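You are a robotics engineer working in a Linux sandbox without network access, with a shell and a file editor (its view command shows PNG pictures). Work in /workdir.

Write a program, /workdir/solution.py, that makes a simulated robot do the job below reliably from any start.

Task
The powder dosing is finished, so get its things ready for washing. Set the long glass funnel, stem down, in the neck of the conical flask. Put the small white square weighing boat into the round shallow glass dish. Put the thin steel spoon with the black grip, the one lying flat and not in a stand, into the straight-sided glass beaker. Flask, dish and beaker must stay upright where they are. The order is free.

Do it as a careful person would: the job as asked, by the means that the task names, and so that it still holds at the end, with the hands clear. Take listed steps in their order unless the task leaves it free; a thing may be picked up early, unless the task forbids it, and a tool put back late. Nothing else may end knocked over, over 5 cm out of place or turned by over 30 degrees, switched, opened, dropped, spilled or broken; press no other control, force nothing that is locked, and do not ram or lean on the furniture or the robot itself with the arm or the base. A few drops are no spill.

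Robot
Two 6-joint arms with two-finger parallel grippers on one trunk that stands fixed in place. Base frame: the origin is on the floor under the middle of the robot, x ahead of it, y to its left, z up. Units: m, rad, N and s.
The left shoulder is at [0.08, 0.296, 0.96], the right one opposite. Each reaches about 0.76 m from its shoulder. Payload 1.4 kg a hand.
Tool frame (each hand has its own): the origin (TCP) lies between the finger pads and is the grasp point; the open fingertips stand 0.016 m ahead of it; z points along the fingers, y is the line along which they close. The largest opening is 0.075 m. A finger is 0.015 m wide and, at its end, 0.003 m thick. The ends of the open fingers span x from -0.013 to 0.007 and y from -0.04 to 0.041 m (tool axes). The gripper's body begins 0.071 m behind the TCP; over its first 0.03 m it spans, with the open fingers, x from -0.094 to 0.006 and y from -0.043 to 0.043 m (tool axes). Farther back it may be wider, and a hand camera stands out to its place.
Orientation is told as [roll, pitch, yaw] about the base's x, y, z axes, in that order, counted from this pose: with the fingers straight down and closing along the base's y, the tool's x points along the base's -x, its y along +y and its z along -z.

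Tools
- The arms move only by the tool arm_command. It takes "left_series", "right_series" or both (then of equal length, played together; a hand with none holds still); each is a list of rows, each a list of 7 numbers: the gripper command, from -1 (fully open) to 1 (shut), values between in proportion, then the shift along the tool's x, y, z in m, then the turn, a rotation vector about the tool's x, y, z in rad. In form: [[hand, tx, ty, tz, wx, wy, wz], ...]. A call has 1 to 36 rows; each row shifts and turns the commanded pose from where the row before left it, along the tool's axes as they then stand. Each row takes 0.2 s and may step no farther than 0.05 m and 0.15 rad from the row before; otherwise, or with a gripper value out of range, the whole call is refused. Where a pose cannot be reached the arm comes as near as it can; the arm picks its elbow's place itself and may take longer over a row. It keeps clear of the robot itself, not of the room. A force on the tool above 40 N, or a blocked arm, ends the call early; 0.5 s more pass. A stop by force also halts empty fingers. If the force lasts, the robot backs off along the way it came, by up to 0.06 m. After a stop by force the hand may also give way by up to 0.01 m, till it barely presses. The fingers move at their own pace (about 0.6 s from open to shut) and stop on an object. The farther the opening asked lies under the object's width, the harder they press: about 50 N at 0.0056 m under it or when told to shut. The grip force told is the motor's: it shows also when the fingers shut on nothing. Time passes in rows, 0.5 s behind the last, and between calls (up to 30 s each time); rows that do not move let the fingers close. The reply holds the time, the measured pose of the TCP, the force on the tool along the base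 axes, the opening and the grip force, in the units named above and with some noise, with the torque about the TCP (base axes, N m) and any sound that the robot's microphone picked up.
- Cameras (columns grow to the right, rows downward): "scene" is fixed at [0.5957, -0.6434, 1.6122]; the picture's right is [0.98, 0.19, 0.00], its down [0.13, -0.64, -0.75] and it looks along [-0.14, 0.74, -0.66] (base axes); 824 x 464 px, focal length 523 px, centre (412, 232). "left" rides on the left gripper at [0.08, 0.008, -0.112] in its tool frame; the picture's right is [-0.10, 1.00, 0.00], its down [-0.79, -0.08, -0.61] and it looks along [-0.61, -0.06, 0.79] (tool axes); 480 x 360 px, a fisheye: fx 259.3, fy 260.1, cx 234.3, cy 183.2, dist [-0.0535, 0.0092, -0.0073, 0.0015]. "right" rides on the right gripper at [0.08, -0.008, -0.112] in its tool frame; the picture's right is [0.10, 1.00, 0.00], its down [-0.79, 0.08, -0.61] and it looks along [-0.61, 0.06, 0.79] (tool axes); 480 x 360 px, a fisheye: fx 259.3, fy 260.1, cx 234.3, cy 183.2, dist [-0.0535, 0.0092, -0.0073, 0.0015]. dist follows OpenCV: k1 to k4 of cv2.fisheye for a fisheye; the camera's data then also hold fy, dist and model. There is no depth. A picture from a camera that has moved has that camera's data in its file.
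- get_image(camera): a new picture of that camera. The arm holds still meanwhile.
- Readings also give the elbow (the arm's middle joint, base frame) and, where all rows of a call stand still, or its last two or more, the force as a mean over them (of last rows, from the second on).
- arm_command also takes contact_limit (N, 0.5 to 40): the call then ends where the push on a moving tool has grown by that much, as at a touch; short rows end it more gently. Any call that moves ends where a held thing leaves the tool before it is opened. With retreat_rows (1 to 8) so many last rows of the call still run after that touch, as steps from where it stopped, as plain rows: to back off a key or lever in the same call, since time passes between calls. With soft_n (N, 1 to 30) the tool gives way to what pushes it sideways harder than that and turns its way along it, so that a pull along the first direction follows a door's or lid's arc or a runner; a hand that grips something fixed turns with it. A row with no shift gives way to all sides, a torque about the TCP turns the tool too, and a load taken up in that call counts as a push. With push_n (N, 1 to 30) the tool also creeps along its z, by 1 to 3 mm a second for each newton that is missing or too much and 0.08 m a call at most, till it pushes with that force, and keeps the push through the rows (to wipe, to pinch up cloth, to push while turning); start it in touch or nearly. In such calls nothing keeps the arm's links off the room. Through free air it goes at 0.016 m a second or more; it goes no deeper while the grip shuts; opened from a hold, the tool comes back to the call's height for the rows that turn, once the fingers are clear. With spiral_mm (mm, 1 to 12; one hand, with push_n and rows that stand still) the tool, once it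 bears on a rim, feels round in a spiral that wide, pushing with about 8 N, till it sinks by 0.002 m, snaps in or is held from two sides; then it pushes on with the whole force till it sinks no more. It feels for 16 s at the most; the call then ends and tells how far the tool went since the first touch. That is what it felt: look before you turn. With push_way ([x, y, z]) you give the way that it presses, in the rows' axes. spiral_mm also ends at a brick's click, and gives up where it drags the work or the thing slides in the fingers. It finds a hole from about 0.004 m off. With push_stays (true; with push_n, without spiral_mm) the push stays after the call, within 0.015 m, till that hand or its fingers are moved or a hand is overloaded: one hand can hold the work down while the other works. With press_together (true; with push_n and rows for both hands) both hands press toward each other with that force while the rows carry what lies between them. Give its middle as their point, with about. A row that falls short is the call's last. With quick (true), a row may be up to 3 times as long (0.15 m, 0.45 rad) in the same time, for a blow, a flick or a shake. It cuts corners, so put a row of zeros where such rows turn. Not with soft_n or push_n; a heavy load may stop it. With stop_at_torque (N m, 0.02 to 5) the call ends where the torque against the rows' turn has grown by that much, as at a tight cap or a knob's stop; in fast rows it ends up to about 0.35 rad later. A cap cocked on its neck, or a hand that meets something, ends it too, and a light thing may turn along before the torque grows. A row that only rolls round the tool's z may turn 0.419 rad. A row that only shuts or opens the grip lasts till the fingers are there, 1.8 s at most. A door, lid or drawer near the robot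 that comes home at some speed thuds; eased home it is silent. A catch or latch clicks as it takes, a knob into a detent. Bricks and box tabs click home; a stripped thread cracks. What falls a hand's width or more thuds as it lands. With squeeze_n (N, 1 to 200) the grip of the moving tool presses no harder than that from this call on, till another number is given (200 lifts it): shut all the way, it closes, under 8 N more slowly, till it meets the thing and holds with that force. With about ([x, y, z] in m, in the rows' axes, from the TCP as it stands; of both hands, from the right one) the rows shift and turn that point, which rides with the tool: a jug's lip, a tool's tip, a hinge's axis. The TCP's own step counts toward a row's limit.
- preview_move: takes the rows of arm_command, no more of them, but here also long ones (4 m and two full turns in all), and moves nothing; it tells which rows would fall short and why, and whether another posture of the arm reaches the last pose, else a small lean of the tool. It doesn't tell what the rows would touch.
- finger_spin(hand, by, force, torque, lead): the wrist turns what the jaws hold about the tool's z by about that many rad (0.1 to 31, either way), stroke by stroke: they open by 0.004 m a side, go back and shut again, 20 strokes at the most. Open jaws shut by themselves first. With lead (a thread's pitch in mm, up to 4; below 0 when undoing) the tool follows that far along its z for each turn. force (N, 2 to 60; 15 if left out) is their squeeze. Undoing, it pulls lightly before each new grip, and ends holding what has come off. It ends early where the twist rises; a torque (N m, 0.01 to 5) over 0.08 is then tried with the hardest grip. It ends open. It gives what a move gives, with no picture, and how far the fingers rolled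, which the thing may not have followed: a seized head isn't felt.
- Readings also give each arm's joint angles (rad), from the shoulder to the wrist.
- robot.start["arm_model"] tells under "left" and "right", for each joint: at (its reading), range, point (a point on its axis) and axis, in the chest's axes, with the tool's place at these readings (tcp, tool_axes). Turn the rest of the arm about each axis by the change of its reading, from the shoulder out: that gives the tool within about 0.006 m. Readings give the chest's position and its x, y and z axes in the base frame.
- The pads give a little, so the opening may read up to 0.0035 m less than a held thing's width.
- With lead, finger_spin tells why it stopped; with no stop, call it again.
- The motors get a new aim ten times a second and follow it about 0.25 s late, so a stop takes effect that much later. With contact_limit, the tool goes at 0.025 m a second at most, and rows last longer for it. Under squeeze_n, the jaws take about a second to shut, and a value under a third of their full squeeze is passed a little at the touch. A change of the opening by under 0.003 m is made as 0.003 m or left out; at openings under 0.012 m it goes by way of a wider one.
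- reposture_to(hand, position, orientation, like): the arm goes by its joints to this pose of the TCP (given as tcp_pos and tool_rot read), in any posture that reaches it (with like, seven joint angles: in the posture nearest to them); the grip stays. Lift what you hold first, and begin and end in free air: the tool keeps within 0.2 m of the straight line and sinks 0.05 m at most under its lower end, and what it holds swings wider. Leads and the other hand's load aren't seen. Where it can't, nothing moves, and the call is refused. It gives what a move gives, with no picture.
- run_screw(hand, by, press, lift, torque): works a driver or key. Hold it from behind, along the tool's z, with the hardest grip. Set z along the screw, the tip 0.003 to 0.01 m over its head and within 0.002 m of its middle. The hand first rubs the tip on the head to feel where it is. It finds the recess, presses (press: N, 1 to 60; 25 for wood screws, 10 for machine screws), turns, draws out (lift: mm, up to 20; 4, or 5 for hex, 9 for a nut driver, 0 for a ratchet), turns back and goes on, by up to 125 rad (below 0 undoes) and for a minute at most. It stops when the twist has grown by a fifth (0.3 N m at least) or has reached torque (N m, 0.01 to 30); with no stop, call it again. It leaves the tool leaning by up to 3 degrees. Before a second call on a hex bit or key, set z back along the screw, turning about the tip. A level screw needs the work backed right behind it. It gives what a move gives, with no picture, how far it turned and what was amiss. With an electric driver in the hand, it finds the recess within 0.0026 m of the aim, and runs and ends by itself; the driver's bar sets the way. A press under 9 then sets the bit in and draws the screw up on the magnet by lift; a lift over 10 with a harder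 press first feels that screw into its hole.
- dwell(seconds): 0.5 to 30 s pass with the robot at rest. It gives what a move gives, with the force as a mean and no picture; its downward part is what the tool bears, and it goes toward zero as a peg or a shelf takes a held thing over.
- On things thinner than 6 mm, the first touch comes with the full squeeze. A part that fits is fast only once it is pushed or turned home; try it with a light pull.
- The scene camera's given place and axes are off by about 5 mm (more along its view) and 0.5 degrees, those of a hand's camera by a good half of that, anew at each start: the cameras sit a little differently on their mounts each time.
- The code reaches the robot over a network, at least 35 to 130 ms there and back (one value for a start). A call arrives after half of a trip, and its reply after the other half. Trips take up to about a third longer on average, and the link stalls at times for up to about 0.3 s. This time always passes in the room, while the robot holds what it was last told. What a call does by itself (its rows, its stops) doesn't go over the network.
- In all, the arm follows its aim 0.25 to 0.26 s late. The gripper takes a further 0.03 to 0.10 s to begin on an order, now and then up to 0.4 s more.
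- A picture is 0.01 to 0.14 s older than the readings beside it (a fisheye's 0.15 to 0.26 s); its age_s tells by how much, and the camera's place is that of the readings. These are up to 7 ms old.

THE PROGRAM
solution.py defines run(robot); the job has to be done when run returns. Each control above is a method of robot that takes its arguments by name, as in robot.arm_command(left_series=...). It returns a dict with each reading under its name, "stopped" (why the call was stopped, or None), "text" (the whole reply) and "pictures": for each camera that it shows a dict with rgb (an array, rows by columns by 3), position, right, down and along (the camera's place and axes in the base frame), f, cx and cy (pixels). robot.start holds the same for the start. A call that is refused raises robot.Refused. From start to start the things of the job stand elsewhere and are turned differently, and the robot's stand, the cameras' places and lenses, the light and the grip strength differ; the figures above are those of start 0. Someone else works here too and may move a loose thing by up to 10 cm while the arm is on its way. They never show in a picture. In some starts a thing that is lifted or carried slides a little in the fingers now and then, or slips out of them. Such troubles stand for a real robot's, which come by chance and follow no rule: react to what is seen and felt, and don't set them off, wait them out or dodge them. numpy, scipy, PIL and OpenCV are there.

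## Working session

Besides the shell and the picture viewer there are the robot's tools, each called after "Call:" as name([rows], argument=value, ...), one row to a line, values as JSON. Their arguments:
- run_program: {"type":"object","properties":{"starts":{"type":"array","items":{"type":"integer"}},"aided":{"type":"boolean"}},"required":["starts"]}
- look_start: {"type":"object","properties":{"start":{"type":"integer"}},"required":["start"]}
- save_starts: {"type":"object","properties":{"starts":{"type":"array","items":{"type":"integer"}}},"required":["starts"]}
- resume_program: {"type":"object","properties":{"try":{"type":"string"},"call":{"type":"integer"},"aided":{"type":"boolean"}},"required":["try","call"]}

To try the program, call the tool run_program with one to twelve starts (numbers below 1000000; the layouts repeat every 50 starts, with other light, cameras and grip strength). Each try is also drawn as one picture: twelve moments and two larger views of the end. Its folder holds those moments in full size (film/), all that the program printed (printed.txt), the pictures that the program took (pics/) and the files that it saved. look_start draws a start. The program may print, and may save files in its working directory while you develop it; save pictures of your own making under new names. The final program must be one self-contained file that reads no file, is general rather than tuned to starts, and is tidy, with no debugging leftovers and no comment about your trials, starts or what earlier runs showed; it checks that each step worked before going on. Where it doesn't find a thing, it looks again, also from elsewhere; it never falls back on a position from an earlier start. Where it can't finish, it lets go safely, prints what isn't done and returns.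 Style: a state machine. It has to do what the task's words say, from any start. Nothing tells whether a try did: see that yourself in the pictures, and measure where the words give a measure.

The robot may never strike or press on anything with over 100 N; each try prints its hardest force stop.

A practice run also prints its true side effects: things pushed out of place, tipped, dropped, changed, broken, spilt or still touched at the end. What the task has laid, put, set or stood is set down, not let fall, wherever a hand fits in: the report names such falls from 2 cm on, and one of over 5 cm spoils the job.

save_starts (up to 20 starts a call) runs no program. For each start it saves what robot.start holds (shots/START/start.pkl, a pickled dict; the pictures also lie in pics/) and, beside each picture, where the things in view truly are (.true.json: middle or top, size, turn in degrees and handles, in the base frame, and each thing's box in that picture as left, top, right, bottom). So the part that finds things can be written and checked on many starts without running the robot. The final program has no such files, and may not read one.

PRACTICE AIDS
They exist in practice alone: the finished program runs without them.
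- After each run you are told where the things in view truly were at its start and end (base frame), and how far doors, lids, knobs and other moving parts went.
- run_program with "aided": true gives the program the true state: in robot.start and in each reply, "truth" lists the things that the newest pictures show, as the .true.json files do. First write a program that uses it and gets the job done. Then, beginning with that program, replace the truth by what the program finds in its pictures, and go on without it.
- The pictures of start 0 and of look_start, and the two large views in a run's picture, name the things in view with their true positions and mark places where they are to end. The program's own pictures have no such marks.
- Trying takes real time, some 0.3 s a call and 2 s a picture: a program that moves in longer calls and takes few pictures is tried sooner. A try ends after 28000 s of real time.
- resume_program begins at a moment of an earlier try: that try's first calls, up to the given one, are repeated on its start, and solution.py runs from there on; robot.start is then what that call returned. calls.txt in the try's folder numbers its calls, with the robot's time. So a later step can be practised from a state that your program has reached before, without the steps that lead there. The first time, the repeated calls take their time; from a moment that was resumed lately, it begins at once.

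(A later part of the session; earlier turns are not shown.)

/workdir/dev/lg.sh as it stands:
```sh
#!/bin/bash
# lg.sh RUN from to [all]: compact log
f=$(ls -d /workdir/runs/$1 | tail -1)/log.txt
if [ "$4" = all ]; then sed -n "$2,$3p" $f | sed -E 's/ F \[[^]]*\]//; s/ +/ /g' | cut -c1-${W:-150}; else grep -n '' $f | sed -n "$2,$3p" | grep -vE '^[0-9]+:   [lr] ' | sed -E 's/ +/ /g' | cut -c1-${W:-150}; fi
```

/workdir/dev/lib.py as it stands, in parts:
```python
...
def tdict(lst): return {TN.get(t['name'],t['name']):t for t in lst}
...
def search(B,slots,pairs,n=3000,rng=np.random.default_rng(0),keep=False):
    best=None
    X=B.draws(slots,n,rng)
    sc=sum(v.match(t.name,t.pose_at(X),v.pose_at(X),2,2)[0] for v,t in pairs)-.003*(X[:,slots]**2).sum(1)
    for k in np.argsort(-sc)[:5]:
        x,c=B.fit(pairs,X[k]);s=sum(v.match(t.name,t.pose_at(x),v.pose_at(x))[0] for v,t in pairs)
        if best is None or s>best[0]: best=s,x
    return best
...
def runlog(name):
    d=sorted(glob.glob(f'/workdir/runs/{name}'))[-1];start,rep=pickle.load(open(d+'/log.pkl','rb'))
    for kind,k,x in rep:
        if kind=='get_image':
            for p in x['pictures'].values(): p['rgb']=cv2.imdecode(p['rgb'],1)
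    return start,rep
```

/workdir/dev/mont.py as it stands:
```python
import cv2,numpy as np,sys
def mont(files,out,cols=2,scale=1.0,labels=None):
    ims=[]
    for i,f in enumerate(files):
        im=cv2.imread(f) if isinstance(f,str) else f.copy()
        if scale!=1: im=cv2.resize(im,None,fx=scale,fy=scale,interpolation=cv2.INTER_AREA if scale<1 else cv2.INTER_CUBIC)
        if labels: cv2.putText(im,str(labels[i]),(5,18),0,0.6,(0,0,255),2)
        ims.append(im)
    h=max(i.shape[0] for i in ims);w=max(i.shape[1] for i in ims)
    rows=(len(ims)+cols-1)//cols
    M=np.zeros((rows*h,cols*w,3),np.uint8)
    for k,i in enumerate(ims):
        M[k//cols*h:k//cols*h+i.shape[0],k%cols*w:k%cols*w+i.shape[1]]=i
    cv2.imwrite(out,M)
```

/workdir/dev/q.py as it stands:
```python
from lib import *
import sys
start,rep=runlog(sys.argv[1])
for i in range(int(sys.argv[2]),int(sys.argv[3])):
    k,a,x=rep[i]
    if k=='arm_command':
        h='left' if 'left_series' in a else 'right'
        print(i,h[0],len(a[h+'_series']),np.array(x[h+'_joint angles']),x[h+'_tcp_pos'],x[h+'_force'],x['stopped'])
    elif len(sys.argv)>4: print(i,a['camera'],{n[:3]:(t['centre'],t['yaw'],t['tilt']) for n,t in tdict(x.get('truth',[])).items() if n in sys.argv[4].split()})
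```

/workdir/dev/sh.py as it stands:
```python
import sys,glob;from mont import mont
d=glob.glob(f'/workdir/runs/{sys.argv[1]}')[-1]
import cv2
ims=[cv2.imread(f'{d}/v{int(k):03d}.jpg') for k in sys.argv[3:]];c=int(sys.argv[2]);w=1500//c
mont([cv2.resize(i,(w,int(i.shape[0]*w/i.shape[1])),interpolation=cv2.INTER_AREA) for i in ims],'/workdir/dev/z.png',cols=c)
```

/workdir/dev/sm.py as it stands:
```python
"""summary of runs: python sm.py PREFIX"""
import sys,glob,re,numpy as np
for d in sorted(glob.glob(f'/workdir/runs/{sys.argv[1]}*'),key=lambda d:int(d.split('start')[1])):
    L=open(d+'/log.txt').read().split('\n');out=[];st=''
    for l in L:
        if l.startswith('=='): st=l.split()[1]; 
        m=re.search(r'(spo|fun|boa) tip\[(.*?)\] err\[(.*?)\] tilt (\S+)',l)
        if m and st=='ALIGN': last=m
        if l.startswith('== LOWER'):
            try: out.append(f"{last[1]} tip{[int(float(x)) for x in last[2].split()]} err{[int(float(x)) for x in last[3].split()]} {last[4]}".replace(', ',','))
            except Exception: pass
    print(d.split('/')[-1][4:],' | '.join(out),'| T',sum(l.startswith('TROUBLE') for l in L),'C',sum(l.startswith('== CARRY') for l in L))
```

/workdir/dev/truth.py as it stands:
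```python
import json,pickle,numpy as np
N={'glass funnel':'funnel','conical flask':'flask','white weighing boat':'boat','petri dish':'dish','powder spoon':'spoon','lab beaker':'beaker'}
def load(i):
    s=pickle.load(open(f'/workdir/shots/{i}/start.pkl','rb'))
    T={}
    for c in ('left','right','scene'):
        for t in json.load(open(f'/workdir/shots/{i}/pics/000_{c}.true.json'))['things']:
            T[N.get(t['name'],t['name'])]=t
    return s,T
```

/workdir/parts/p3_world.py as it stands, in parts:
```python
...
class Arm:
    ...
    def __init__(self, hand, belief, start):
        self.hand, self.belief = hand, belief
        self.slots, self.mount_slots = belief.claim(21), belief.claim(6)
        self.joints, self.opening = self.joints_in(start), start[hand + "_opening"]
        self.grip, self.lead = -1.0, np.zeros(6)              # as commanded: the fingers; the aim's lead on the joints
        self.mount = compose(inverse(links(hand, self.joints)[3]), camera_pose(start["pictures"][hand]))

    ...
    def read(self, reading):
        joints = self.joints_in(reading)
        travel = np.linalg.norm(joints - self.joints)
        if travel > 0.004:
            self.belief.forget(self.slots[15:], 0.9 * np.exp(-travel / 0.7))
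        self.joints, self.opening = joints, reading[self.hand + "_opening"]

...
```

Call:
run_program(starts=[28,74,38,7,17,13], aided=true)

```text
start 28: the program ran to its end; ended at 399 s after 218 calls; force stops 0; side effects: none; picture: runs/018_start28/film.png
truly, at the start (base frame, m): glass funnel middle [0.545, 0.0, 0.934], turned 180.0 degrees; conical flask middle [0.772, -0.08, 0.982], turned 171.0 degrees; white weighing boat middle [0.497, 0.276, 0.915], turned 132.0 degrees; petri dish middle [0.563, 0.154, 0.917], turned 167.0 degrees; powder spoon middle [0.51, -0.2, 0.924], turned -179.0 degrees; lab beaker middle [0.569, -0.323, 0.957], turned -43.0 degrees; balance power key middle [0.727, 0.245, 0.959], slid to -0.0 (shut 0.0, open 0.002)
truly, at the end (base frame, m): glass funnel middle [0.77, -0.079, 1.029], turned 135.0 degrees; conical flask middle [0.771, -0.081, 0.982], turned 171.0 degrees; white weighing boat middle [0.564, 0.153, 0.919], turned 163.0 degrees; petri dish middle [0.563, 0.154, 0.917], turned 167.0 degrees; powder spoon middle [0.567, -0.331, 0.977], turned -88.0 degrees; lab beaker middle [0.572, -0.323, 0.957], turned -42.0 degrees; balance front door middle [0.692, 0.42, 1.099], slid to 0.0 (shut 0.0, open 0.16)
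truly, parts that move: balance power key slides from 0 (shut) to 2 (open) mm: -0 at the start, -0 to -0 on the way, -0 at the end; balance front door slides from 0 (shut) to 160 (open) mm: 0 at the start, 0 to 0 on the way, 0 at the end; balance tare key slides from 0 (shut) to 2 (open) mm: -0 at the start, -0 to -0 on the way, -0 at the end; weighing pan slides from 0 (shut) to 3 (open) mm: 0 at the start, 0 to 0 on the way, 0 at the end; balance far door slides from 0 (shut) to 160 (open) mm: 0 at the start, 0 to 0 on the way, 0 at the end; balance calibrate key slides from 0 (shut) to 2 (open) mm: -0 at the start, -0 to -0 on the way, -0 at the end; acrylic cabinet door turns from 0 (shut) to 100 (open) degrees: 0 at the start, 0 to 0 on the way, 0 at the end; lower acrylic tray slides from 0 (shut) to 170 (open) mm: 0 at the start, 0 to 0 on the way, 0 at the end
Could not take hold of the thing: the boat is not between the fingers
Could not bring the thing over its vessel: the right arm stopped: stopped in row 7 (right hand): the held thing left the tool; the commanded pose is now the measured one
Could not see that the thing is in: the spoon does not show in the beaker
Could not take hold of the thing: the fingers did not close on the spoon as planned
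The boat is in the dish.
The spoon is in the beaker.
The funnel is in the flask.

start 74: the program ran to its end; ended at 253 s after 139 calls; force stops 0; side effects: none; picture: runs/018_start74/film.png
truly, at the start (base frame, m): glass funnel middle [0.545, 0.05, 0.934], turned 180.0 degrees; conical flask middle [0.748, -0.021, 0.982], turned -65.0 degrees; white weighing boat middle [0.424, 0.227, 0.915], turned -151.0 degrees; petri dish middle [0.607, 0.322, 0.917], turned 99.0 degrees; powder spoon middle [0.51, -0.15, 0.924], turned -179.0 degrees; lab beaker middle [0.653, -0.294, 0.957], turned -39.0 degrees; balance power key middle [0.727, 0.295, 0.959], slid to -0.0 (shut 0.0, open 0.002)
truly, at the end (base frame, m): glass funnel middle [0.745, -0.017, 1.031], turned 144.0 degrees; conical flask middle [0.748, -0.021, 0.982], turned -65.0 degrees; white weighing boat middle [0.608, 0.324, 0.919], turned -177.0 degrees; petri dish middle [0.607, 0.322, 0.917], turned 99.0 degrees; powder spoon middle [0.652, -0.296, 0.972], turned -133.0 degrees; lab beaker middle [0.653, -0.294, 0.957], turned -39.0 degrees; balance front door middle [0.692, 0.47, 1.099], slid to 0.0 (shut 0.0, open 0.16)
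truly, parts that move: balance power key slides from 0 (shut) to 2 (open) mm: -0 at the start, -0 to -0 on the way, -0 at the end; balance front door slides from 0 (shut) to 160 (open) mm: 0 at the start, 0 to 0 on the way, 0 at the end; balance tare key slides from 0 (shut) to 2 (open) mm: -0 at the start, -0 to -0 on the way, -0 at the end; balance calibrate key slides from 0 (shut) to 2 (open) mm: -0 at the start, -0 to -0 on the way, -0 at the end; balance print key slides from 0 (shut) to 2 (open) mm: -0 at the start, -0 to -0 on the way, -0 at the end; weighing pan slides from 0 (shut) to 3 (open) mm: 0 at the start, 0 to 0 on the way, 0 at the end; balance far door slides from 0 (shut) to 160 (open) mm: 0 at the start, 0 to 0 on the way, 0 at the end; acrylic cabinet door turns from 0 (shut) to 100 (open) degrees: 0 at the start, 0 to 0 on the way, 0 at the end
The boat is in the dish.
The spoon is in the beaker.
The funnel is in the flask.

start 38: the program ran to its end; ended at 381 s after 204 calls; force stops 0; side effects: none; picture: runs/018_start38/film.png
truly, at the start (base frame, m): glass funnel middle [0.495, -0.05, 0.934], turned 180.0 degrees; conical flask middle [0.691, -0.142, 0.982], turned 175.0 degrees; white weighing boat middle [0.388, 0.27, 0.915], turned -61.0 degrees; petri dish middle [0.496, 0.078, 0.917], turned -99.0 degrees; powder spoon middle [0.46, -0.25, 0.924], turned -179.0 degrees; lab beaker middle [0.592, -0.359, 0.957], turned -32.0 degrees; balance front door middle [0.642, 0.37, 1.099], slid to 0.0 (shut 0.0, open 0.16); balance power key middle [0.677, 0.195, 0.959], slid to -0.0 (shut 0.0, open 0.002); analytical balance cord middle [0.578, 0.602, 0.919]; balance tare key middle [0.717, 0.195, 0.959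], slid to -0.0 (shut 0.0, open 0.002); analytical balance middle [0.737, 0.342, 1.072], turned -90.0 degrees; glass vial middle [0.737, 0.378, 1.034], turned -90.0 degrees; weighing pan middle [0.737, 0.379, 0.998], slid to 0.0 (shut 0.0, open 0.003)
truly, at the end (base frame, m): glass funnel middle [0.689, -0.143, 1.03], turned 134.0 degrees; conical flask middle [0.691, -0.141, 0.982], turned 175.0 degrees; white weighing boat middle [0.494, 0.078, 0.919], turned -25.0 degrees; petri dish middle [0.496, 0.078, 0.917], turned -99.0 degrees; powder spoon middle [0.59, -0.358, 0.971], turned -107.0 degrees; lab beaker middle [0.593, -0.359, 0.957], turned -32.0 degrees; balance front door middle [0.642, 0.37, 1.099], slid to 0.0 (shut 0.0, open 0.16); balance power key middle [0.677, 0.195, 0.959], slid to -0.0 (shut 0.0, open 0.002); acrylic cabinet door middle [0.708, -0.432, 1.163], turned to 0.0 degrees (shut 0.0, open 100.0)
truly, parts that move: balance front door slides from 0 (shut) to 160 (open) mm: 0 at the start, 0 to 0 on the way, 0 at the end; balance power key slides from 0 (shut) to 2 (open) mm: -0 at the start, -0 to -0 on the way, -0 at the end; balance tare key slides from 0 (shut) to 2 (open) mm: -0 at the start, -0 to -0 on the way, -0 at the end; weighing pan slides from 0 (shut) to 3 (open) mm: 0 at the start, 0 to 0 on the way, 0 at the end; acrylic cabinet door turns from 0 (shut) to 100 (open) degrees: 0 at the start, 0 to 0 on the way, 0 at the end; balance calibrate key slides from 0 (shut) to 2 (open) mm: -0 at the start, -0 to -0 on the way, -0 at the end; balance print key slides from 0 (shut) to 2 (open) mm: -0 at the start, -0 to -0 on the way, -0 at the end; lower acrylic tray slides from 0 (shut) to 170 (open) mm: 0 at the start,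 0 to 0 on the way, 0 at the end
Could not bring the thing over its vessel: the left arm stopped: stopped in row 14 (left hand): the held thing left the tool; the commanded pose is now the measured one
Could not bring the thing over its vessel: the right arm stopped: stopped in row 13 (right hand): the held thing left the tool; the commanded pose is now the measured one
The boat is in the dish.
The spoon is in the beaker.
The funnel is in the flask.

start 7: the program ran to its end; ended at 258 s after 148 calls; force stops 0; side effects: none; picture: runs/018_start7/film.png
truly, at the start (base frame, m): glass funnel middle [0.495, 0.05, 0.934], turned 180.0 degrees; conical flask middle [0.725, 0.033, 0.982], turned -145.0 degrees; white weighing boat middle [0.398, 0.196, 0.915], turned -15.0 degrees; petri dish middle [0.527, 0.234, 0.917], turned 1.0 degrees; powder spoon middle [0.46, -0.15, 0.924], turned -179.0 degrees; lab beaker middle [0.63, -0.146, 0.957], turned -164.0 degrees; balance power key middle [0.677, 0.295, 0.959], slid to -0.0 (shut 0.0, open 0.002); balance front door middle [0.642, 0.47, 1.099], slid to 0.0 (shut 0.0, open 0.16); balance tare key middle [0.717, 0.295, 0.959], slid to -0.0 (shut 0.0, open 0.002)
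truly, at the end (base frame, m): glass funnel middle [0.723, 0.031, 1.029], turned 153.0 degrees; conical flask middle [0.724, 0.032, 0.982], turned -145.0 degrees; white weighing boat middle [0.519, 0.235, 0.919], turned -6.0 degrees; petri dish middle [0.528, 0.234, 0.917], turned 1.0 degrees; powder spoon middle [0.624, -0.14, 0.971], turned -130.0 degrees; lab beaker middle [0.63, -0.146, 0.957], turned -164.0 degrees; balance front door middle [0.642, 0.47, 1.099], slid to 0.0 (shut 0.0, open 0.16); acrylic cabinet door middle [0.708, -0.332, 1.163], turned to 0.0 degrees (shut 0.0, open 100.0)
truly, parts that move: balance power key slides from 0 (shut) to 2 (open) mm: -0 at the start, -0 to -0 on the way, -0 at the end; balance front door slides from 0 (shut) to 160 (open) mm: 0 at the start, 0 to 0 on the way, 0 at the end; balance tare key slides from 0 (shut) to 2 (open) mm: -0 at the start, -0 to -0 on the way, -0 at the end; acrylic cabinet door turns from 0 (shut) to 100 (open) degrees: 0 at the start, 0 to 0 on the way, 0 at the end; weighing pan slides from 0 (shut) to 3 (open) mm: 0 at the start, 0 to 0 on the way, 0 at the end; balance far door slides from 0 (shut) to 160 (open) mm: 0 at the start, 0 to 0 on the way, 0 at the end; lower acrylic tray slides from 0 (shut) to 170 (open) mm: 0 at the start, 0 to 0 on the way, 0 at the end; balance calibrate key slides from 0 (shut) to 2 (open) mm: -0 at the start, -0 to -0 on the way, -0 at the end
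Could not lift the thing: the left arm stopped: stopped in row 7 (left hand): the held thing left the tool; the commanded pose is now the measured one
The boat is in the dish.
The spoon is in the beaker.
The funnel is in the flask.

start 17: the program ran to its end; ended at 216 s after 120 calls; force stops 0; side effects: none; picture: runs/018_start17/film.png
truly, at the start (base frame, m): glass funnel middle [0.545, 0.0, 0.934], turned 180.0 degrees; conical flask middle [0.605, -0.117, 0.982], turned 107.0 degrees; white weighing boat middle [0.603, 0.264, 0.915], turned 63.0 degrees; petri dish middle [0.469, 0.116, 0.917], turned -176.0 degrees; powder spoon middle [0.51, -0.2, 0.924], turned -179.0 degrees; lab beaker middle [0.549, -0.329, 0.957], turned 34.0 degrees; balance power key middle [0.727, 0.245, 0.959], slid to -0.0 (shut 0.0, open 0.002)
truly, at the end (base frame, m): glass funnel middle [0.605, -0.117, 1.029], turned 161.0 degrees; conical flask middle [0.605, -0.117, 0.982], turned 107.0 degrees; white weighing boat middle [0.468, 0.116, 0.919], turned 66.0 degrees; petri dish middle [0.469, 0.116, 0.917], turned -176.0 degrees; powder spoon middle [0.549, -0.333, 0.972], turned 178.0 degrees; lab beaker middle [0.549, -0.329, 0.957], turned 34.0 degrees; balance front door middle [0.692, 0.42, 1.099], slid to 0.0 (shut 0.0, open 0.16)
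truly, parts that move: balance power key slides from 0 (shut) to 2 (open) mm: -0 at the start, -0 to -0 on the way, -0 at the end; balance front door slides from 0 (shut) to 160 (open) mm: 0 at the start, 0 to 0 on the way, 0 at the end; weighing pan slides from 0 (shut) to 3 (open) mm: 0 at the start, 0 to 0 on the way, 0 at the end; balance far door slides from 0 (shut) to 160 (open) mm: 0 at the start, 0 to 0 on the way, 0 at the end; acrylic cabinet door turns from 0 (shut) to 100 (open) degrees: 0 at the start, 0 to 0 on the way, 0 at the end; lower acrylic tray slides from 0 (shut) to 170 (open) mm: 0 at the start, 0 to 0 on the way, 0 at the end; middle acrylic tray slides from 0 (shut) to 170 (open) mm: 0 at the start, 0 to 0 on the way, 0 at the end; top acrylic tray slides from 0 (shut) to 170 (open) mm: 0 at the start, 0 to 0 on the way, 0 at the end
The boat is in the dish.
The spoon is in the beaker.
The funnel is in the flask.

start 13: the program ran to its end; ended at 218 s after 130 calls; force stops 0; side effects: none; picture: runs/018_start13/film.png
truly, at the start (base frame, m): glass funnel middle [0.545, 0.0, 0.934], turned 180.0 degrees; conical flask middle [0.682, -0.214, 0.982], turned -166.0 degrees; white weighing boat middle [0.437, 0.317, 0.915], turned -138.0 degrees; petri dish middle [0.699, 0.136, 0.917], turned -88.0 degrees; powder spoon middle [0.51, -0.2, 0.924], turned -179.0 degrees; lab beaker middle [0.591, -0.336, 0.957], turned 161.0 degrees; balance power key middle [0.727, 0.245, 0.959], slid to -0.0 (shut 0.0, open 0.002)
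truly, at the end (base frame, m): glass funnel middle [0.681, -0.215, 1.029], turned 117.0 degrees; conical flask middle [0.681, -0.213, 0.982], turned -165.0 degrees; white weighing boat middle [0.7, 0.135, 0.919], turned 165.0 degrees; petri dish middle [0.699, 0.136, 0.917], turned -88.0 degrees; powder spoon middle [0.588, -0.334, 0.971], turned -165.0 degrees; lab beaker middle [0.591, -0.336, 0.957], turned 161.0 degrees; balance front door middle [0.692, 0.42, 1.099], slid to 0.0 (shut 0.0, open 0.16)
truly, parts that move: balance power key slides from 0 (shut) to 2 (open) mm: -0 at the start, -0 to -0 on the way, -0 at the end; balance front door slides from 0 (shut) to 160 (open) mm: 0 at the start, 0 to 0 on the way, 0 at the end; balance tare key slides from 0 (shut) to 2 (open) mm: -0 at the start, -0 to -0 on the way, -0 at the end; weighing pan slides from 0 (shut) to 3 (open) mm: 0 at the start, 0 to 0 on the way, 0 at the end; balance calibrate key slides from 0 (shut) to 2 (open) mm: -0 at the start, -0 to -0 on the way, -0 at the end; balance print key slides from 0 (shut) to 2 (open) mm: -0 at the start, -0 to -0 on the way, -0 at the end; acrylic cabinet door turns from 0 (shut) to 100 (open) degrees: 0 at the start, 0 to 0 on the way, 0 at the end; lower acrylic tray slides from 0 (shut) to 170 (open) mm: 0 at the start, 0 to 0 on the way, 0 at the end
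The boat is in the dish.
The spoon is in the beaker.
The funnel is in the flask.
```

```bash
cd /workdir/dev; python3 sm.py 018; grep -n "TROUBLE\|== CHOOSE" ../runs/018_start28/log.txt | cut -c1-100; W=170 ./lg.sh 018_start28 108 215
```

```text
start7 boa tip[-6,0,40] err[8,-1,0] 2/8 | spo tip[-2,4,118] err[1,-4,-2] 22/21 | fun tip[6,1,162] err[-5,0,0] 1/3 | T 1 C 3
start13 boa tip[2,2,43] err[-1,0,-4] 5/5 | spo tip[-1,2,114] err[2,-1,-4] 21/21 | fun tip[1,3,162] err[-1,-3,-2] 0/1 | T 0 C 3
start17 boa tip[1,-2,50] err[0,0,-2] 0/0 | spo tip[1,-4,111] err[-1,2,4] 22/22 | fun tip[0,-3,156] err[-1,4,1] 1/1 | T 0 C 3
start28 boa tip[2,-1,47] err[-2,0,0] 0/0 | spo tip[-1,2,114] err[1,-2,-3] 16/16 | fun tip[-8,2,162] err[2,-5,-4] 15/16 | T 4 C 5
start38 boa tip[-5,2,51] err[2,-1,1] 1/1 | spo tip[1,0,115] err[0,-2,2] 19/20 | fun tip[3,5,158] err[-2,-4,1] 0/1 | T 2 C 6
start74 boa tip[0,2,52] err[-1,1,-1] 0/0 | spo tip[-5,-3,114] err[2,5,-2] 23/24 | fun tip[-2,1,167] err[0,-2,1] 6/6 | T 0 C 5
11:== CHOOSE call 7
29:TROUBLE the boat is not between the fingers
39:== CHOOSE call 27
82:== CHOOSE call 55
99:== CHOOSE call 67
129:TROUBLE the right arm stopped: stopped in row 7 (right hand): the held thing left the tool; the 
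140:== CHOOSE call 96
209:TROUBLE the spoon does not show in the beaker
215:== CHOOSE call 148
237:TROUBLE the fingers did not close on the spoon as planned
247:== CHOOSE call 171
304:== CHOOSE call 212
108:== APPROACH call 73
112:v37 scene fun .39 fla .56 dis .63 spo .57(.3) boa .61 |
113:v38 right bea .41 fun .51(.9) spo .56(.8) |
114:== GRASP call 78
116:v39 right bea .33,.32,.31? fun .46(.8) spo .55(.9) |
118:v40 right bea .29(.8),.27? fun .38(.7) spo .56 |
122: settled [0.1 0.3 1.7]
124:== LIFT call 86
126:== CARRY call 87
127:0.0133 [-0.041 0.384 1. ]
129:TROUBLE the right arm stopped: stopped in row 7 (right hand): the held thing left the tool; the commanded pose is now the measured one
130:== RECOVER call 88
136:== SURVEY call 93
137:v41 scene bea .57 fun .33,.47F,.47 fla .56 dis .62 boa .59 spo .63F,.59F,.39?,.63 |
138:v42 left bea .36(.7) fun .00(.0),.53F,.51 fla .34(.5) dis .49 boa .43 spo .51F,.48F,.43?,.56(.7) |
139:v43 right bea .47,.21gain fun .00(.0),.54F,.86TAKEN,.54 fla .42(.2) dis .36,.35 boa .30 spo .56F,.54F,.59F,.36?,.60TAKEN,.56 |
140:== CHOOSE call 96
141:spoon 0.0191 right
142:== PREPARE call 96
143:v44 scene bea .57 fun .47 fla .55 dis .62 spo .63 boa .58 |
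145:v45 left bea .48 fla .40(.7) spo .62 |
146:== APPROACH call 99
149:v46 scene fun .39(.9) fla .56 dis .63 boa .60 |
150:v47 right bea .45 dis .40(.9) spo .48,.44?,.50F,.41?,.35? boa .40 |
151:== GRASP call 103
153:v48 right bea .42(.7) fun .40(.2) dis .43(.8) spo .39(.9),.41?,.42?,.33? boa .29 |
155:v49 right bea .35(.6),-.01gain dis .30(.7),.13? spo .35(.9),.37(.9),.41?,.42?,.38? boa .28,.31 |
156:v50 right bea .34(.6),.28? dis .35(.7),.10? spo .40(.9),.42?,.48F,.37? boa .28 |
160: settled [-0.5 0.5 -2.1]
162:== LIFT call 112
164:== CARRY call 113
165:0.02 [-0.0441 0.2793 0. ]
167:== ALIGN call 114
168:v51 left bea .45 fla .38(.7) spo .60(.7) | spo tip[ 19. -1. 140.] err[-1. 1. -2.] tilt 8/7
169:v52 scene bea .55(.6) fun .40(.9) fla .56 dis .62 spo .58(.5) boa .60 | spo tip[ 19. -1. 140.] err[-1. 1. -2.] tilt 8/7
170:v53 right fla .27(.5),.22(.5) | spo tip[ 19. -1. 140.] err[-1. 1. -2.] tilt 8/7
172: settled [-0.4 -0.6 -1. ]
173:v54 left bea .47 fla .37(.7) spo .63(.6) | spo tip[ -0. -2. 118.] err[ 0. -0. -3.] tilt 15/15
174:v55 scene bea .54(.6) fun .40(.9) fla .55 dis .63 spo .57(.5) boa .60 | spo tip[ -0. -2. 118.] err[ 0. -0. -3.] tilt 15/15
175:v56 right fla .32(.6),.31(.6) | spo tip[ -0. -2. 118.] err[ 0. -0. -3.] tilt 15/15
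176:== CARRY call 121
177:0.02 [-0.0418 0.2793 0. ]
179:== ALIGN call 122
180:v57 left bea .46 fla .39(.7) spo .61(.6) | spo tip[ 1. 0. 145.] err[ 0. -2. -2.] tilt 16/15
181:v58 scene bea .56(.6) fun .40(.9) fla .56 dis .63 spo .59(.5) boa .60 | spo tip[ 1. 0. 145.] err[ 0. -2. -2.] tilt 16/15
182:v59 right fla .23(.6),.24(.6) | spo tip[ 1. 0. 145.] err[ 0. -2. -2.] tilt 16/15
184: settled [-0.5 -0.1 -2.9]
185:v60 left bea .44 fla .36(.7) spo .63(.7) | spo tip[ -1. 2. 114.] err[ 1. -2. -3.] tilt 16/16
186:v61 scene bea .54(.6) fun .39(.9) fla .55 dis .63 spo .58(.6) boa .60 | spo tip[ -1. 2. 114.] err[ 1. -2. -3.] tilt 16/16
187:v62 right fla .33(.6),.32(.7) | spo tip[ -1. 2. 114.] err[ 1. -2. -3.] tilt 16/16
188:== LOWER call 129
190:v63 left bea .44 fla .36(.7) spo .60(.6) | spo tip[-8. 2. 76.] err[-0. -4. -2.] tilt 16/15
192:v64 left bea .46 fla .37(.7) spo .57(.6) | spo tip[-16. 6. 28.] err[ 0. -5. -3.] tilt 16/15
194: settled [-1.1 0.5 -0.6]
195:== RELEASE call 134
198:== CHECK call 136
199:v65 scene bea .47(.5) fun .39(.9) fla .56 dis .62 spo .49(.5) boa .61 |
200:v66 left bea .40 fla .38(.7) spo .57 |
201:v67 right bea .35(.7) fla .46 spo .36(.8) |
205:v68 scene bea .51 fun .46 fla .57 dis .62 spo .57 boa .57 |
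206:v69 left bea .32(.7),.31(.7) fun .51 fla .34(.5) dis .43 boa .44 |
207:v70 right bea .34,.33 fun .54 dis .45 spo .53 boa .28 |
208:{'scene': np.float64(0.3248031496062993), 'right': np.float64(0.28046000828843765)} [-0.0295 -0.0259 0.1073]
209:TROUBLE the spoon does not show in the beaker
210:== RECOVER call 145
211:== SURVEY call 145
212:v71 scene bea .50 fun .45 fla .56 dis .62 spo .57 boa .58 |
213:v72 left bea .32(.7) fun .50 fla .36(.5) dis .43 boa .44 |
214:v73 right bea .32 fun .54 dis .42 spo .53 boa .29 |
215:== CHOOSE call 148
```

```bash
cd /workdir/dev; W=170 ./lg.sh 018_start28 215 250;python3 q.py 018_start28 84 175 "spoon beaker funnel" | grep "spo" | cut -d' ' -f1,3- | uniq -f1| cut -c1-170;  python3 sh.py 018_start28 2 66 68 70 67
```

```text
215:== CHOOSE call 148
216:spoon 0.0074 right
217:== PREPARE call 148
218:v74 scene bea .50 fun .45 fla .56 dis .62 spo .57 boa .59 |
220:v75 left bea .39 fla .52(.5) spo .55 |
221:== APPROACH call 151
223:v76 scene fun .42 fla .57 dis .63 boa .61 |
224:v77 right bea .36(.4) fla .39 spo .38(.4) |
227:v78 scene fun .41 fla .56 dis .62 boa .62 |
228:v79 right bea .30(.7),.28(.7),.10? fla .41 spo .44(.8) |
229:== GRASP call 158
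231:v80 right bea .32(.7),.31(.7),.19? fla .37 spo .27(.8),.28(.8) |
233:v81 right bea .35(.8) fla .31,.34F spo .24(.9),.26(.9) |
235: settled [ 0.4 -0.1 1.2]
237:TROUBLE the fingers did not close on the spoon as planned
238:== RECOVER call 164
243:== SURVEY call 168
244:v82 scene bea .50 fun .46 fla .56 dis .62 spo .15,.19 boa .57 |
245:v83 left bea .29(.7),.31(.6) fun .52 fla .35(.6) dis .46 boa .44 |
246:v84 right bea .35 fun .54 dis .37 spo .52 boa .31 |
247:== CHOOSE call 171
248:funnel 0.0133 right
249:== PREPARE call 171
250:v85 scene bea .51 fun .46 fla .56 dis .62 spo .19 boa .59 |
93 {'fun': ([0.545, 0.006, 0.934], 124.0, 81), 'spo': ([0.431, -0.219, 0.926], -64.0, 90), 'bea': ([0.569, -0.323, 0.957], -43.0, 0)}
114 {'fun': ([0.545, 0.006, 0.934], 124.0, 81), 'spo': ([0.596, -0.325, 1.111], -93.0, 7), 'bea': ([0.569, -0.323, 0.957], -43.0, 0)}
118 {'fun': ([0.545, 0.006, 0.934], 124.0, 81), 'spo': ([0.585, -0.326, 1.087], -94.0, 15), 'bea': ([0.569, -0.323, 0.957], -43.0, 0)}
122 {'fun': ([0.545, 0.006, 0.934], 124.0, 81), 'spo': ([0.586, -0.323, 1.114], -93.0, 15), 'bea': ([0.569, -0.323, 0.957], -43.0, 0)}
126 {'fun': ([0.545, 0.006, 0.934], 124.0, 81), 'spo': ([0.585, -0.322, 1.083], -93.0, 16), 'bea': ([0.569, -0.323, 0.957], -43.0, 0)}
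130 {'fun': ([0.545, 0.006, 0.934], 124.0, 81), 'spo': ([0.577, -0.321, 1.045], -93.0, 15), 'bea': ([0.569, -0.323, 0.957], -43.0, 0)}
132 {'fun': ([0.545, 0.006, 0.934], 124.0, 81), 'spo': ([0.569, -0.318, 0.997], -93.0, 15), 'bea': ([0.569, -0.323, 0.957], -43.0, 0)}
136 {'fun': ([0.545, 0.006, 0.934], 124.0, 81), 'spo': ([0.567, -0.333, 0.977], -128.0, 37), 'bea': ([0.572, -0.324, 0.957], -43.0, 0)}
168 {'fun': ([0.545, 0.006, 0.934], 124.0, 81), 'spo': ([0.567, -0.331, 0.977], -88.0, 37), 'bea': ([0.572, -0.323, 0.957], -42.0, 0)}
```

View /workdir/dev/z.png

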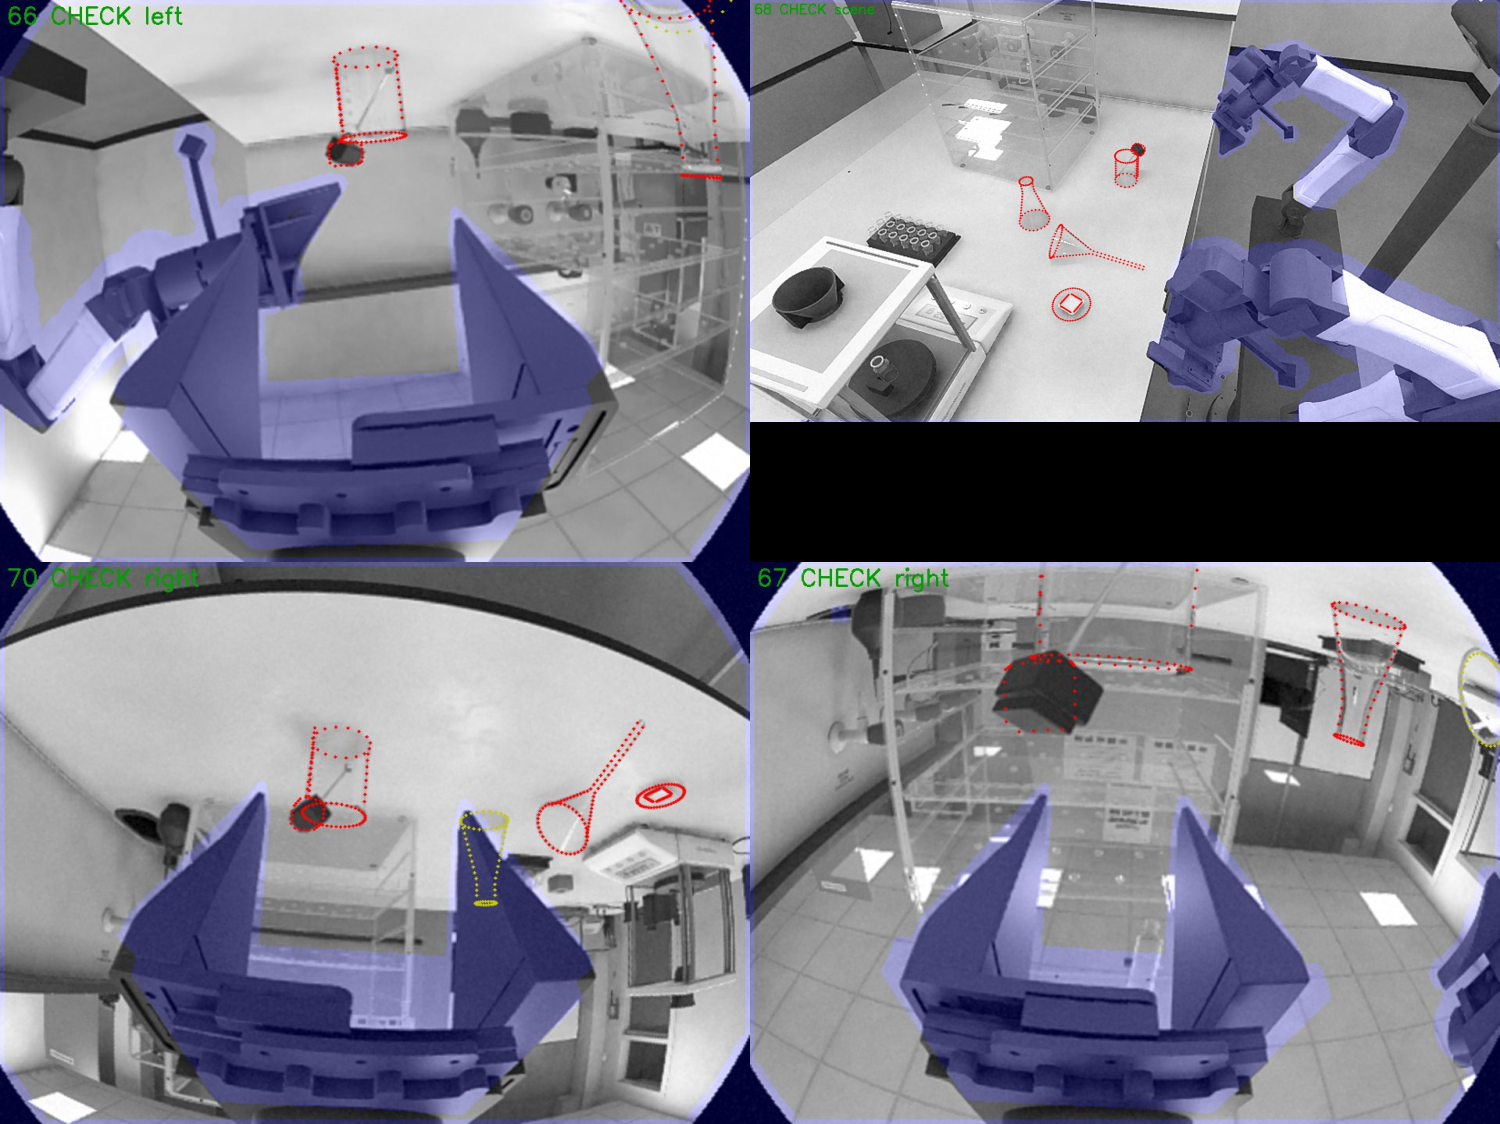

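```bash
cd /workdir/dev; cat lib.py; cat > t43.py <<'E'
from lib import *
import glob,re,sys
for d in sorted(glob.glob('/workdir/runs/'+sys.argv[1])):
    try: L=open(d+'/log.txt').read().split('\n');start,rep=runlog(d.split('/')[-1])
    except Exception as e: continue
    last=None;way=None
    for i,l in enumerate(L):
        m=re.search(r'(spo|fun|boa) tip\[(.*?)\] err\[(.*?)\] tilt (\S+)',l)
        if m: last=m
        if l.startswith('== CARRY'): way=L[i+1]
        if l.startswith('== RELEASE') and last and last[1]=='spo':
            c=int(l.split()[-1]);op=rep[c-1][2]
            o=[op.get(h+'_opening') for h in('left','right')]
            for k,a,x in rep[c:]:
                T=tdict(x.get('truth',[]))
                if 'spoon' in T and 'beaker' in T:
                    s,b=T['spoon'],T['beaker']
                    print(d.split('/')[-1],re.sub(' +',' ',way),'tip',re.sub(' +',' ',last[2]),last[4],'->',(1000*(np.array(s['centre'])-b['centre']+[0,0,.047])).round(),s['yaw'],s['tilt']);break
E
python3 t43.py '0[01][0-9]_*' | tail -75
```

```text
import glob,pickle,json,time
for _f in sorted(glob.glob('/workdir/parts/p*.py')): exec(compile(open(_f).read(),_f,'exec'))
from truth import load,N as TN
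from mont import mont
np.set_printoptions(precision=4,suppress=True,linewidth=170)
def true_pose(name,t):
    c=np.array(t['centre'])
    if name=='funnel':
        a=np.radians(t['yaw']+180);R=spin(2,a)@spin(1,np.radians(t['tilt']));return c+R[:,2]*(FUNNEL_STEM-.118),R
    if name=='spoon':
        a=np.radians(t['yaw']+180);R=spin(2,a)@spin(1,np.radians(t['tilt']));return c+R[:,2]*(SPOON_LENGTH-.062),R
    if name=='beaker': c=c-.002*np.array([np.cos(np.radians(t['yaw'])),np.sin(np.radians(t['yaw'])),0])
    return resting(POSTURES[name][0],c[0],c[1],np.radians(t["yaw"]))
def tdict(lst): return {TN.get(t['name'],t['name']):t for t in lst}
def draw(view,things,state,z=2,gain=1.0):
    g=view.gray
    im=cv2.resize(np.clip((g-np.median(g[g>100]))*gain+190 if gain!=1 else g,0,255).astype('u1'),None,fx=z,fy=z,interpolation=cv2.INTER_CUBIC);im=cv2.cvtColor(im,cv2.COLOR_GRAY2BGR)
    im[...,0]=np.where(cv2.resize(view.usable,None,fx=z,fy=z,interpolation=cv2.INTER_NEAREST)>0,im[...,0],np.minimum(im[...,0].astype(int)+60,255))
    for t in things:
        px,an,la,w,_=view.trace(t.name,compose(inverse(view.pose_at(state)),t.pose_at(state)))
        us=view.usable[view.cell(px)]
        for p,ww,l,u in zip(px,w,la,us):
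            if ww>0 and abs(p).max()<3000: cv2.circle(im,(int((p[0]+.5)*z*4-2),int((p[1]+.5)*z*4-2)),4,[(0,0,255),(0,200,0),(0,200,0),(255,0,0)][l//12] if u else (0,200,200),-1,cv2.LINE_AA,2)
    return im
def free_body(B,name,pose,L):
    sl=B.claim(6);return Body(name,sl,lambda x:twisted(pose,x[...,sl]*L))
def search(B,slots,pairs,n=3000,rng=np.random.default_rng(0),keep=False):
    best=None
    X=B.draws(slots,n,rng)
    sc=sum(v.match(t.name,t.pose_at(X),v.pose_at(X),2,2)[0] for v,t in pairs)-.003*(X[:,slots]**2).sum(1)
    for k in np.argsort(-sc)[:5]:
        x,c=B.fit(pairs,X[k]);s=sum(v.match(t.name,t.pose_at(x),v.pose_at(x))[0] for v,t in pairs)
        if best is None or s>best[0]: best=s,x
    return best
import kin
def rpose(r,h): return np.array(r[h+'_tcp_pos']),Rotation.from_euler('xyz',r[h+'_tool_rot']).as_matrix()@kin.DOWN

def runlog(name):
    d=sorted(glob.glob(f'/workdir/runs/{name}'))[-1];start,rep=pickle.load(open(d+'/log.pkl','rb'))
    for kind,k,x in rep:
        if kind=='get_image':
            for p in x['pictures'].values(): p['rgb']=cv2.imdecode(p['rgb'],1)
    return start,rep
006_start0 0.02 [0.9743 0.384 1. ] tip -4. 0. 26. 20/15 -> [-2.  1. 62.] -126.0 24
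006_start1 0.018 [0.4165 0.384 0. ] tip -21. -5. 26. 23/20 -> [-2.  2. 62.] -157.0 24
006_start2 0.0197 [0.7452 0.384 0.5 ] tip -23. -18. 42. 17/27 -> [ 4.  9. 67.] -135.0 37
006_start3 0.02 [0.2975 0.3316 0. ] tip -23. -7. 27. 18/21 -> [-2. -2. 62.] -160.0 24
006_start4 0.0168 [0.1049 0.384 1. ] tip -17. 1. 34. 23/22 -> [-1. -2. 62.] -172.0 24
006_start5 0.0177 [-0.5638 0.384 1. ] tip -15. 11. 32. 22/24 -> [ 1.  1. 62.] 151.0 24
007_start13 0.0194 [-0.0684 0.384 1. ] tip -27. 3. 33. 24/23 -> [-4.  1. 62.] -179.0 24
007_start17 0.0026 [-0.0709 0.384 1. ] tip -18. -2. 26. 22/20 -> [-1.  0. 62.] -175.0 24
007_start2  l 23 d443.3 t 171.9 o 0.0752 0.1  tip -26. 3. 24. 19/19 -> [-3.  4. 61.] -159.0 25
007_start5 0.0192 [-0.7346 0.384 1. ] tip -15. 6. 27. 23/21 -> [-3. -6. 62.] 135.0 22
007_start9 0.0132 [-0.0882 0.384 1. ] tip -19. 1. 20. 22/22 -> [-1. -4. 62.] 173.0 23
008_start0 0.0144 [0.1012 0.384 1. ] tip -18. 2. 35. 21/22 -> [-5.  2. 60.] -147.0 24
008_start2 0.02 [0.052 0.2793 0. ] tip -28. -0. 31. 19/20 -> [-3.  1. 61.] -159.0 25
008_start5 0.0052 [-0.0337 0.3316 1. ] tip -12. -3. 35. 19/18 -> [ 0. -2. 62.] -179.0 24
009_start0 0.0134 [0.1003 0.384 1. ] tip -15. 1. 33. 21/20 -> [-2.  2. 62.] -176.0 23
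009_start13 0.0187 [-0.0702 0.384 1. ] tip -26. 4. 34. 23/23 -> [-4.  2. 62.] -176.0 24
009_start17 0.0006 [-0.0684 0.384 1. ] tip -23. 5. 31. 23/25 -> [ 1.  9. 62.] -174.0 22
009_start25 0.0065 [0.2148 0.384 1. ] tip -17. -2. 27. 22/22 -> [-2.  8. 62.] -159.0 22
009_start5 0.0196 [-0.736 0.384 1. ] tip -14. 11. 28. 23/23 -> [ 3. -4. 64.] 132.0 18
010_start18 0.02 [0.3265 0.3316 0. ] tip -16. -6. 28. 17/17 -> [-3. -1. 61.] -163.0 25
010_start21 0.02 [0.0327 0.2793 0. ] tip -23. -7. 25. 20/21 -> [-2. -6. 61.] 171.0 25
010_start23 0.0185 [0.0611 0.2793 0. ] tip -17. 1. 19. 17/16 -> [-4.  1. 62.] 12.0 24
010_start39 0.0174 [0.0662 0.3316 0. ] tip -19. 3. 15. 19/19 -> [ 0.  1. 62.] -176.0 24
010_start9 0.02 [-0.0902 0.2793 0. ] tip -14. 1. 16. 16/17 -> [-2.  0. 62.] 173.0 23
011_start10 0.02 [0.2904 0.3316 0. ] tip -20. -8. 24. 18/19 -> [-1. -2. 62.] -174.0 24
011_start14 0.02 [0.0754 0.2793 0. ] tip -21. 0. 24. 17/17 -> [-3. -1. 61.] -170.0 25
011_start19 0.02 [-0.1766 0.2793 0. ] tip -22. 6. 24. 16/17 -> [-3.  2. 61.] 165.0 25
011_start2 0.02 [0.7463 0.384 1. ] tip -16. -10. 29. 22/20 -> [-3. -2. 62.] -135.0 24
011_start31 0.02 [0.2482 0.2793 0. ] tip -23. -1. 28. 18/19 -> [-6.  1. 61.] -74.0 24
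011_start4 0.02 [0.11 0.384 0. ] tip -22. -4. 26. 24/24 -> [-1. -1. 62.] 8.0 24
017_start11 0.0139 [-0.1847 0.384 0.5 ] tip -27. 4. 29. 24/27 -> [-1.  0. 62.] 172.0 24
017_start15 0.02 [-0.6714 0.384 1. ] tip -14. 12. 27. 22/22 -> [-5. -6. 62.] 139.0 24
017_start20 0.0134 [0.2079 0.384 1. ] tip -19. -7. 34. 21/20 -> [-3. -2. 62.] -170.0 24
017_start24 0.02 [-0.6962 0.384 0.5 ] tip -10. 14. 27. 20/22 -> [ 7.  4. 62.] 142.0 22
017_start28 0.0132 [-0.0371 0.384 1. ] tip -22. 1. 32. 23/23 -> [-1.  4. 62.] -171.0 22
017_start33 0.0199 [-0.0296 0.2793 0. ] tip -17. 3. 28. 17/18 -> [-1.  4. 62.] 176.0 23
017_start36 0.0125 [-0.0526 0.384 1. ] tip -24. 1. 41. 23/23 -> [-5. -1. 61.] -156.0 24
017_start5 0.02 [-0.7361 0.384 1. ] tip -18. 18. 38. 23/26 -> [ 0.  4. 61.] 157.0 24
018_start13 0.02 [-0.0703 0.384 1. ] tip -24. 5. 35. 23/22 -> [-3.  2. 61.] -165.0 25
018_start17 0.0023 [-0.0699 0.384 1. ] tip -17. -1. 25. 22/21 -> [ 0. -4. 62.] 178.0 23
018_start28 0.02 [-0.0418 0.2793 0. ] tip -16. 6. 28. 16/15 -> [-27.   2.  66.] -120.0 7
018_start38 0.02 [-0.2867 0.3316 0. ] tip -24. 8. 23. 23/24 -> [-3.  1. 61.] -107.0 24
018_start7 0.0173 [0.6124 0.384 0. ] tip -16. -6. 33. 21/20 -> [-6.  6. 61.] -130.0 23
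018_start74 0.02 [0.7061 0.384 0. ] tip -19. -16. 33. 26/23 -> [-1. -2. 62.] -133.0 24
```

```bash
cd /workdir/dev; W=170 ./lg.sh 018_start28 157 163 all;  W=170 ./lg.sh 018_start28 188 198 all; python3 - <<'E'
from lib import *
s,rep=runlog('018_start28')
for i in list(range(108,114))+list(range(131,138)):
    k,a,x=rep[i];T=tdict(x.get('truth',[]))
    print(i,k[:3],x.get('right_tcp_pos'),x.get('right_tool_rot'),x.get('right_opening'),{n[:3]:(t['centre'],t['yaw'],t['tilt'],t.get('size')) for n,t in T.items() if n in('spoon',)})
E
python3 sh.py 018_start28 2 50 57 63 64
```

```text
 r 4 d13.4 t 203.0 o 0.0521 0.2 z 0.9271 short 2 9 miss [-0.7 -0.4 -2.2 0. 0.3 -0.4]
 r 4 d5.8 t 204.4 o 0.0521 0.1 z 0.928 short 2 2 miss [ 1.3 -0.1 -1.6 0. 0.1 -0. ]
 r 4 d4.9 t 205.8 o 0.0521 0.0 z 0.9273 short 2 2 miss [-0.4 0.5 -2.1 0. 0.2 0.2]
 settled [-0.5 0.5 -2.1]
 r 8 d0.0 t 209.4 o 0.0271 20.9 z 0.9268
== LIFT call 112
 r 9 d48.4 t 211.9 o 0.0271 21.0 z 0.9713 short 2 45 miss [-2. 0.9 0.5 0.1 0.5 -0.1]
== LOWER call 129
 r 8 d39.6 t 237.9 o 0.0271 21.6 z 1.0818 short 1 39 miss [ 0.2 -0.7 1.3 -0.3 -0.2 -0.2]
v63 left bea .44 fla .36(.7) spo .60(.6) | spo tip[-8. 2. 76.] err[-0. -4. -2.] tilt 16/15
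 r 9 d59.5 t 240.8 o 0.0271 21.2 z 1.0333 short 1 50 miss [ 0.7 1.2 0.3 0. -0.2 0.3]
v64 left bea .46 fla .37(.7) spo .57(.6) | spo tip[-16. 6. 28.] err[ 0. -5. -3.] tilt 16/15
 r 5 d16.7 t 242.9 o 0.0271 21.4 z 1.0157 short 1 18 miss [-0.5 0.5 -0.8 0. 0.3 0.2]
 settled [-1.1 0.5 -0.6]
== RELEASE call 134
 r 2 d0.0 t 244.2 o 0.0502 0.1 z 1.0156
 r 11 d67.5 t 247.0 o 0.0502 0.1 z 1.0401 short 4 64 miss [ 0.2 -0.1 4.1 0.2 -0.8 0.1]
== CHECK call 136
108 arm [0.4776, -0.1976, 0.9271] [0.04, -0.19, 0.431] 0.0521 {'spo': ([0.431, -0.219, 0.926], -64.0, 90, [0.028, 0.032, 0.124])}
109 arm [0.4796, -0.1974, 0.928] [0.037, -0.194, 0.438] 0.0521 {'spo': ([0.431, -0.219, 0.926], -64.0, 90, [0.028, 0.032, 0.124])}
110 arm [0.4785, -0.1972, 0.9273] [0.037, -0.192, 0.442] 0.0521 {'spo': ([0.431, -0.219, 0.926], -64.0, 90, [0.028, 0.032, 0.124])}
111 arm [0.4776, -0.1974, 0.9268] [0.037, -0.189, 0.442] 0.0271 {'spo': ([0.429, -0.217, 0.926], -63.0, 90, [0.028, 0.032, 0.124])}
112 arm [0.4713, -0.1999, 0.9713] [0.04, -0.181, 0.44] 0.0271 {'spo': ([0.422, -0.219, 0.959], -63.0, 82, [0.028, 0.032, 0.124])}
113 arm [0.6096, -0.3259, 1.1471] [0.264, -1.482, -0.305] 0.0271 {'spo': ([0.596, -0.325, 1.111], -93.0, 7, [0.028, 0.032, 0.124])}
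131 arm [0.5888, -0.3188, 1.0333] [0.148, -1.347, -0.185] 0.0271 {'spo': ([0.569, -0.318, 0.997], -93.0, 15, [0.028, 0.032, 0.124])}
132 get None None None {'spo': ([0.569, -0.318, 0.997], -93.0, 15, [0.028, 0.032, 0.124])}
133 arm [0.5856, -0.3188, 1.0157] [0.148, -1.333, -0.185] 0.0271 {'spo': ([0.566, -0.318, 0.979], -93.0, 16, [0.028, 0.032, 0.124])}
134 arm [0.5856, -0.319, 1.0156] [0.136, -1.335, -0.181] 0.0502 {'spo': ([0.545, -0.322, 0.976], -120.0, 7, [0.028, 0.032, 0.124])}
135 arm [0.5266, -0.3167, 1.0401] [0.16, -1.348, -0.208] 0.0502 {'spo': ([0.567, -0.333, 0.977], -128.0, 37, [0.028, 0.032, 0.124])}
136 get None None None {'spo': ([0.567, -0.333, 0.977], -128.0, 37, [0.028, 0.032, 0.124])}
137 get None None None {'spo': ([0.567, -0.333, 0.977], -128.0, 37, [0.028, 0.032, 0.124])}
```

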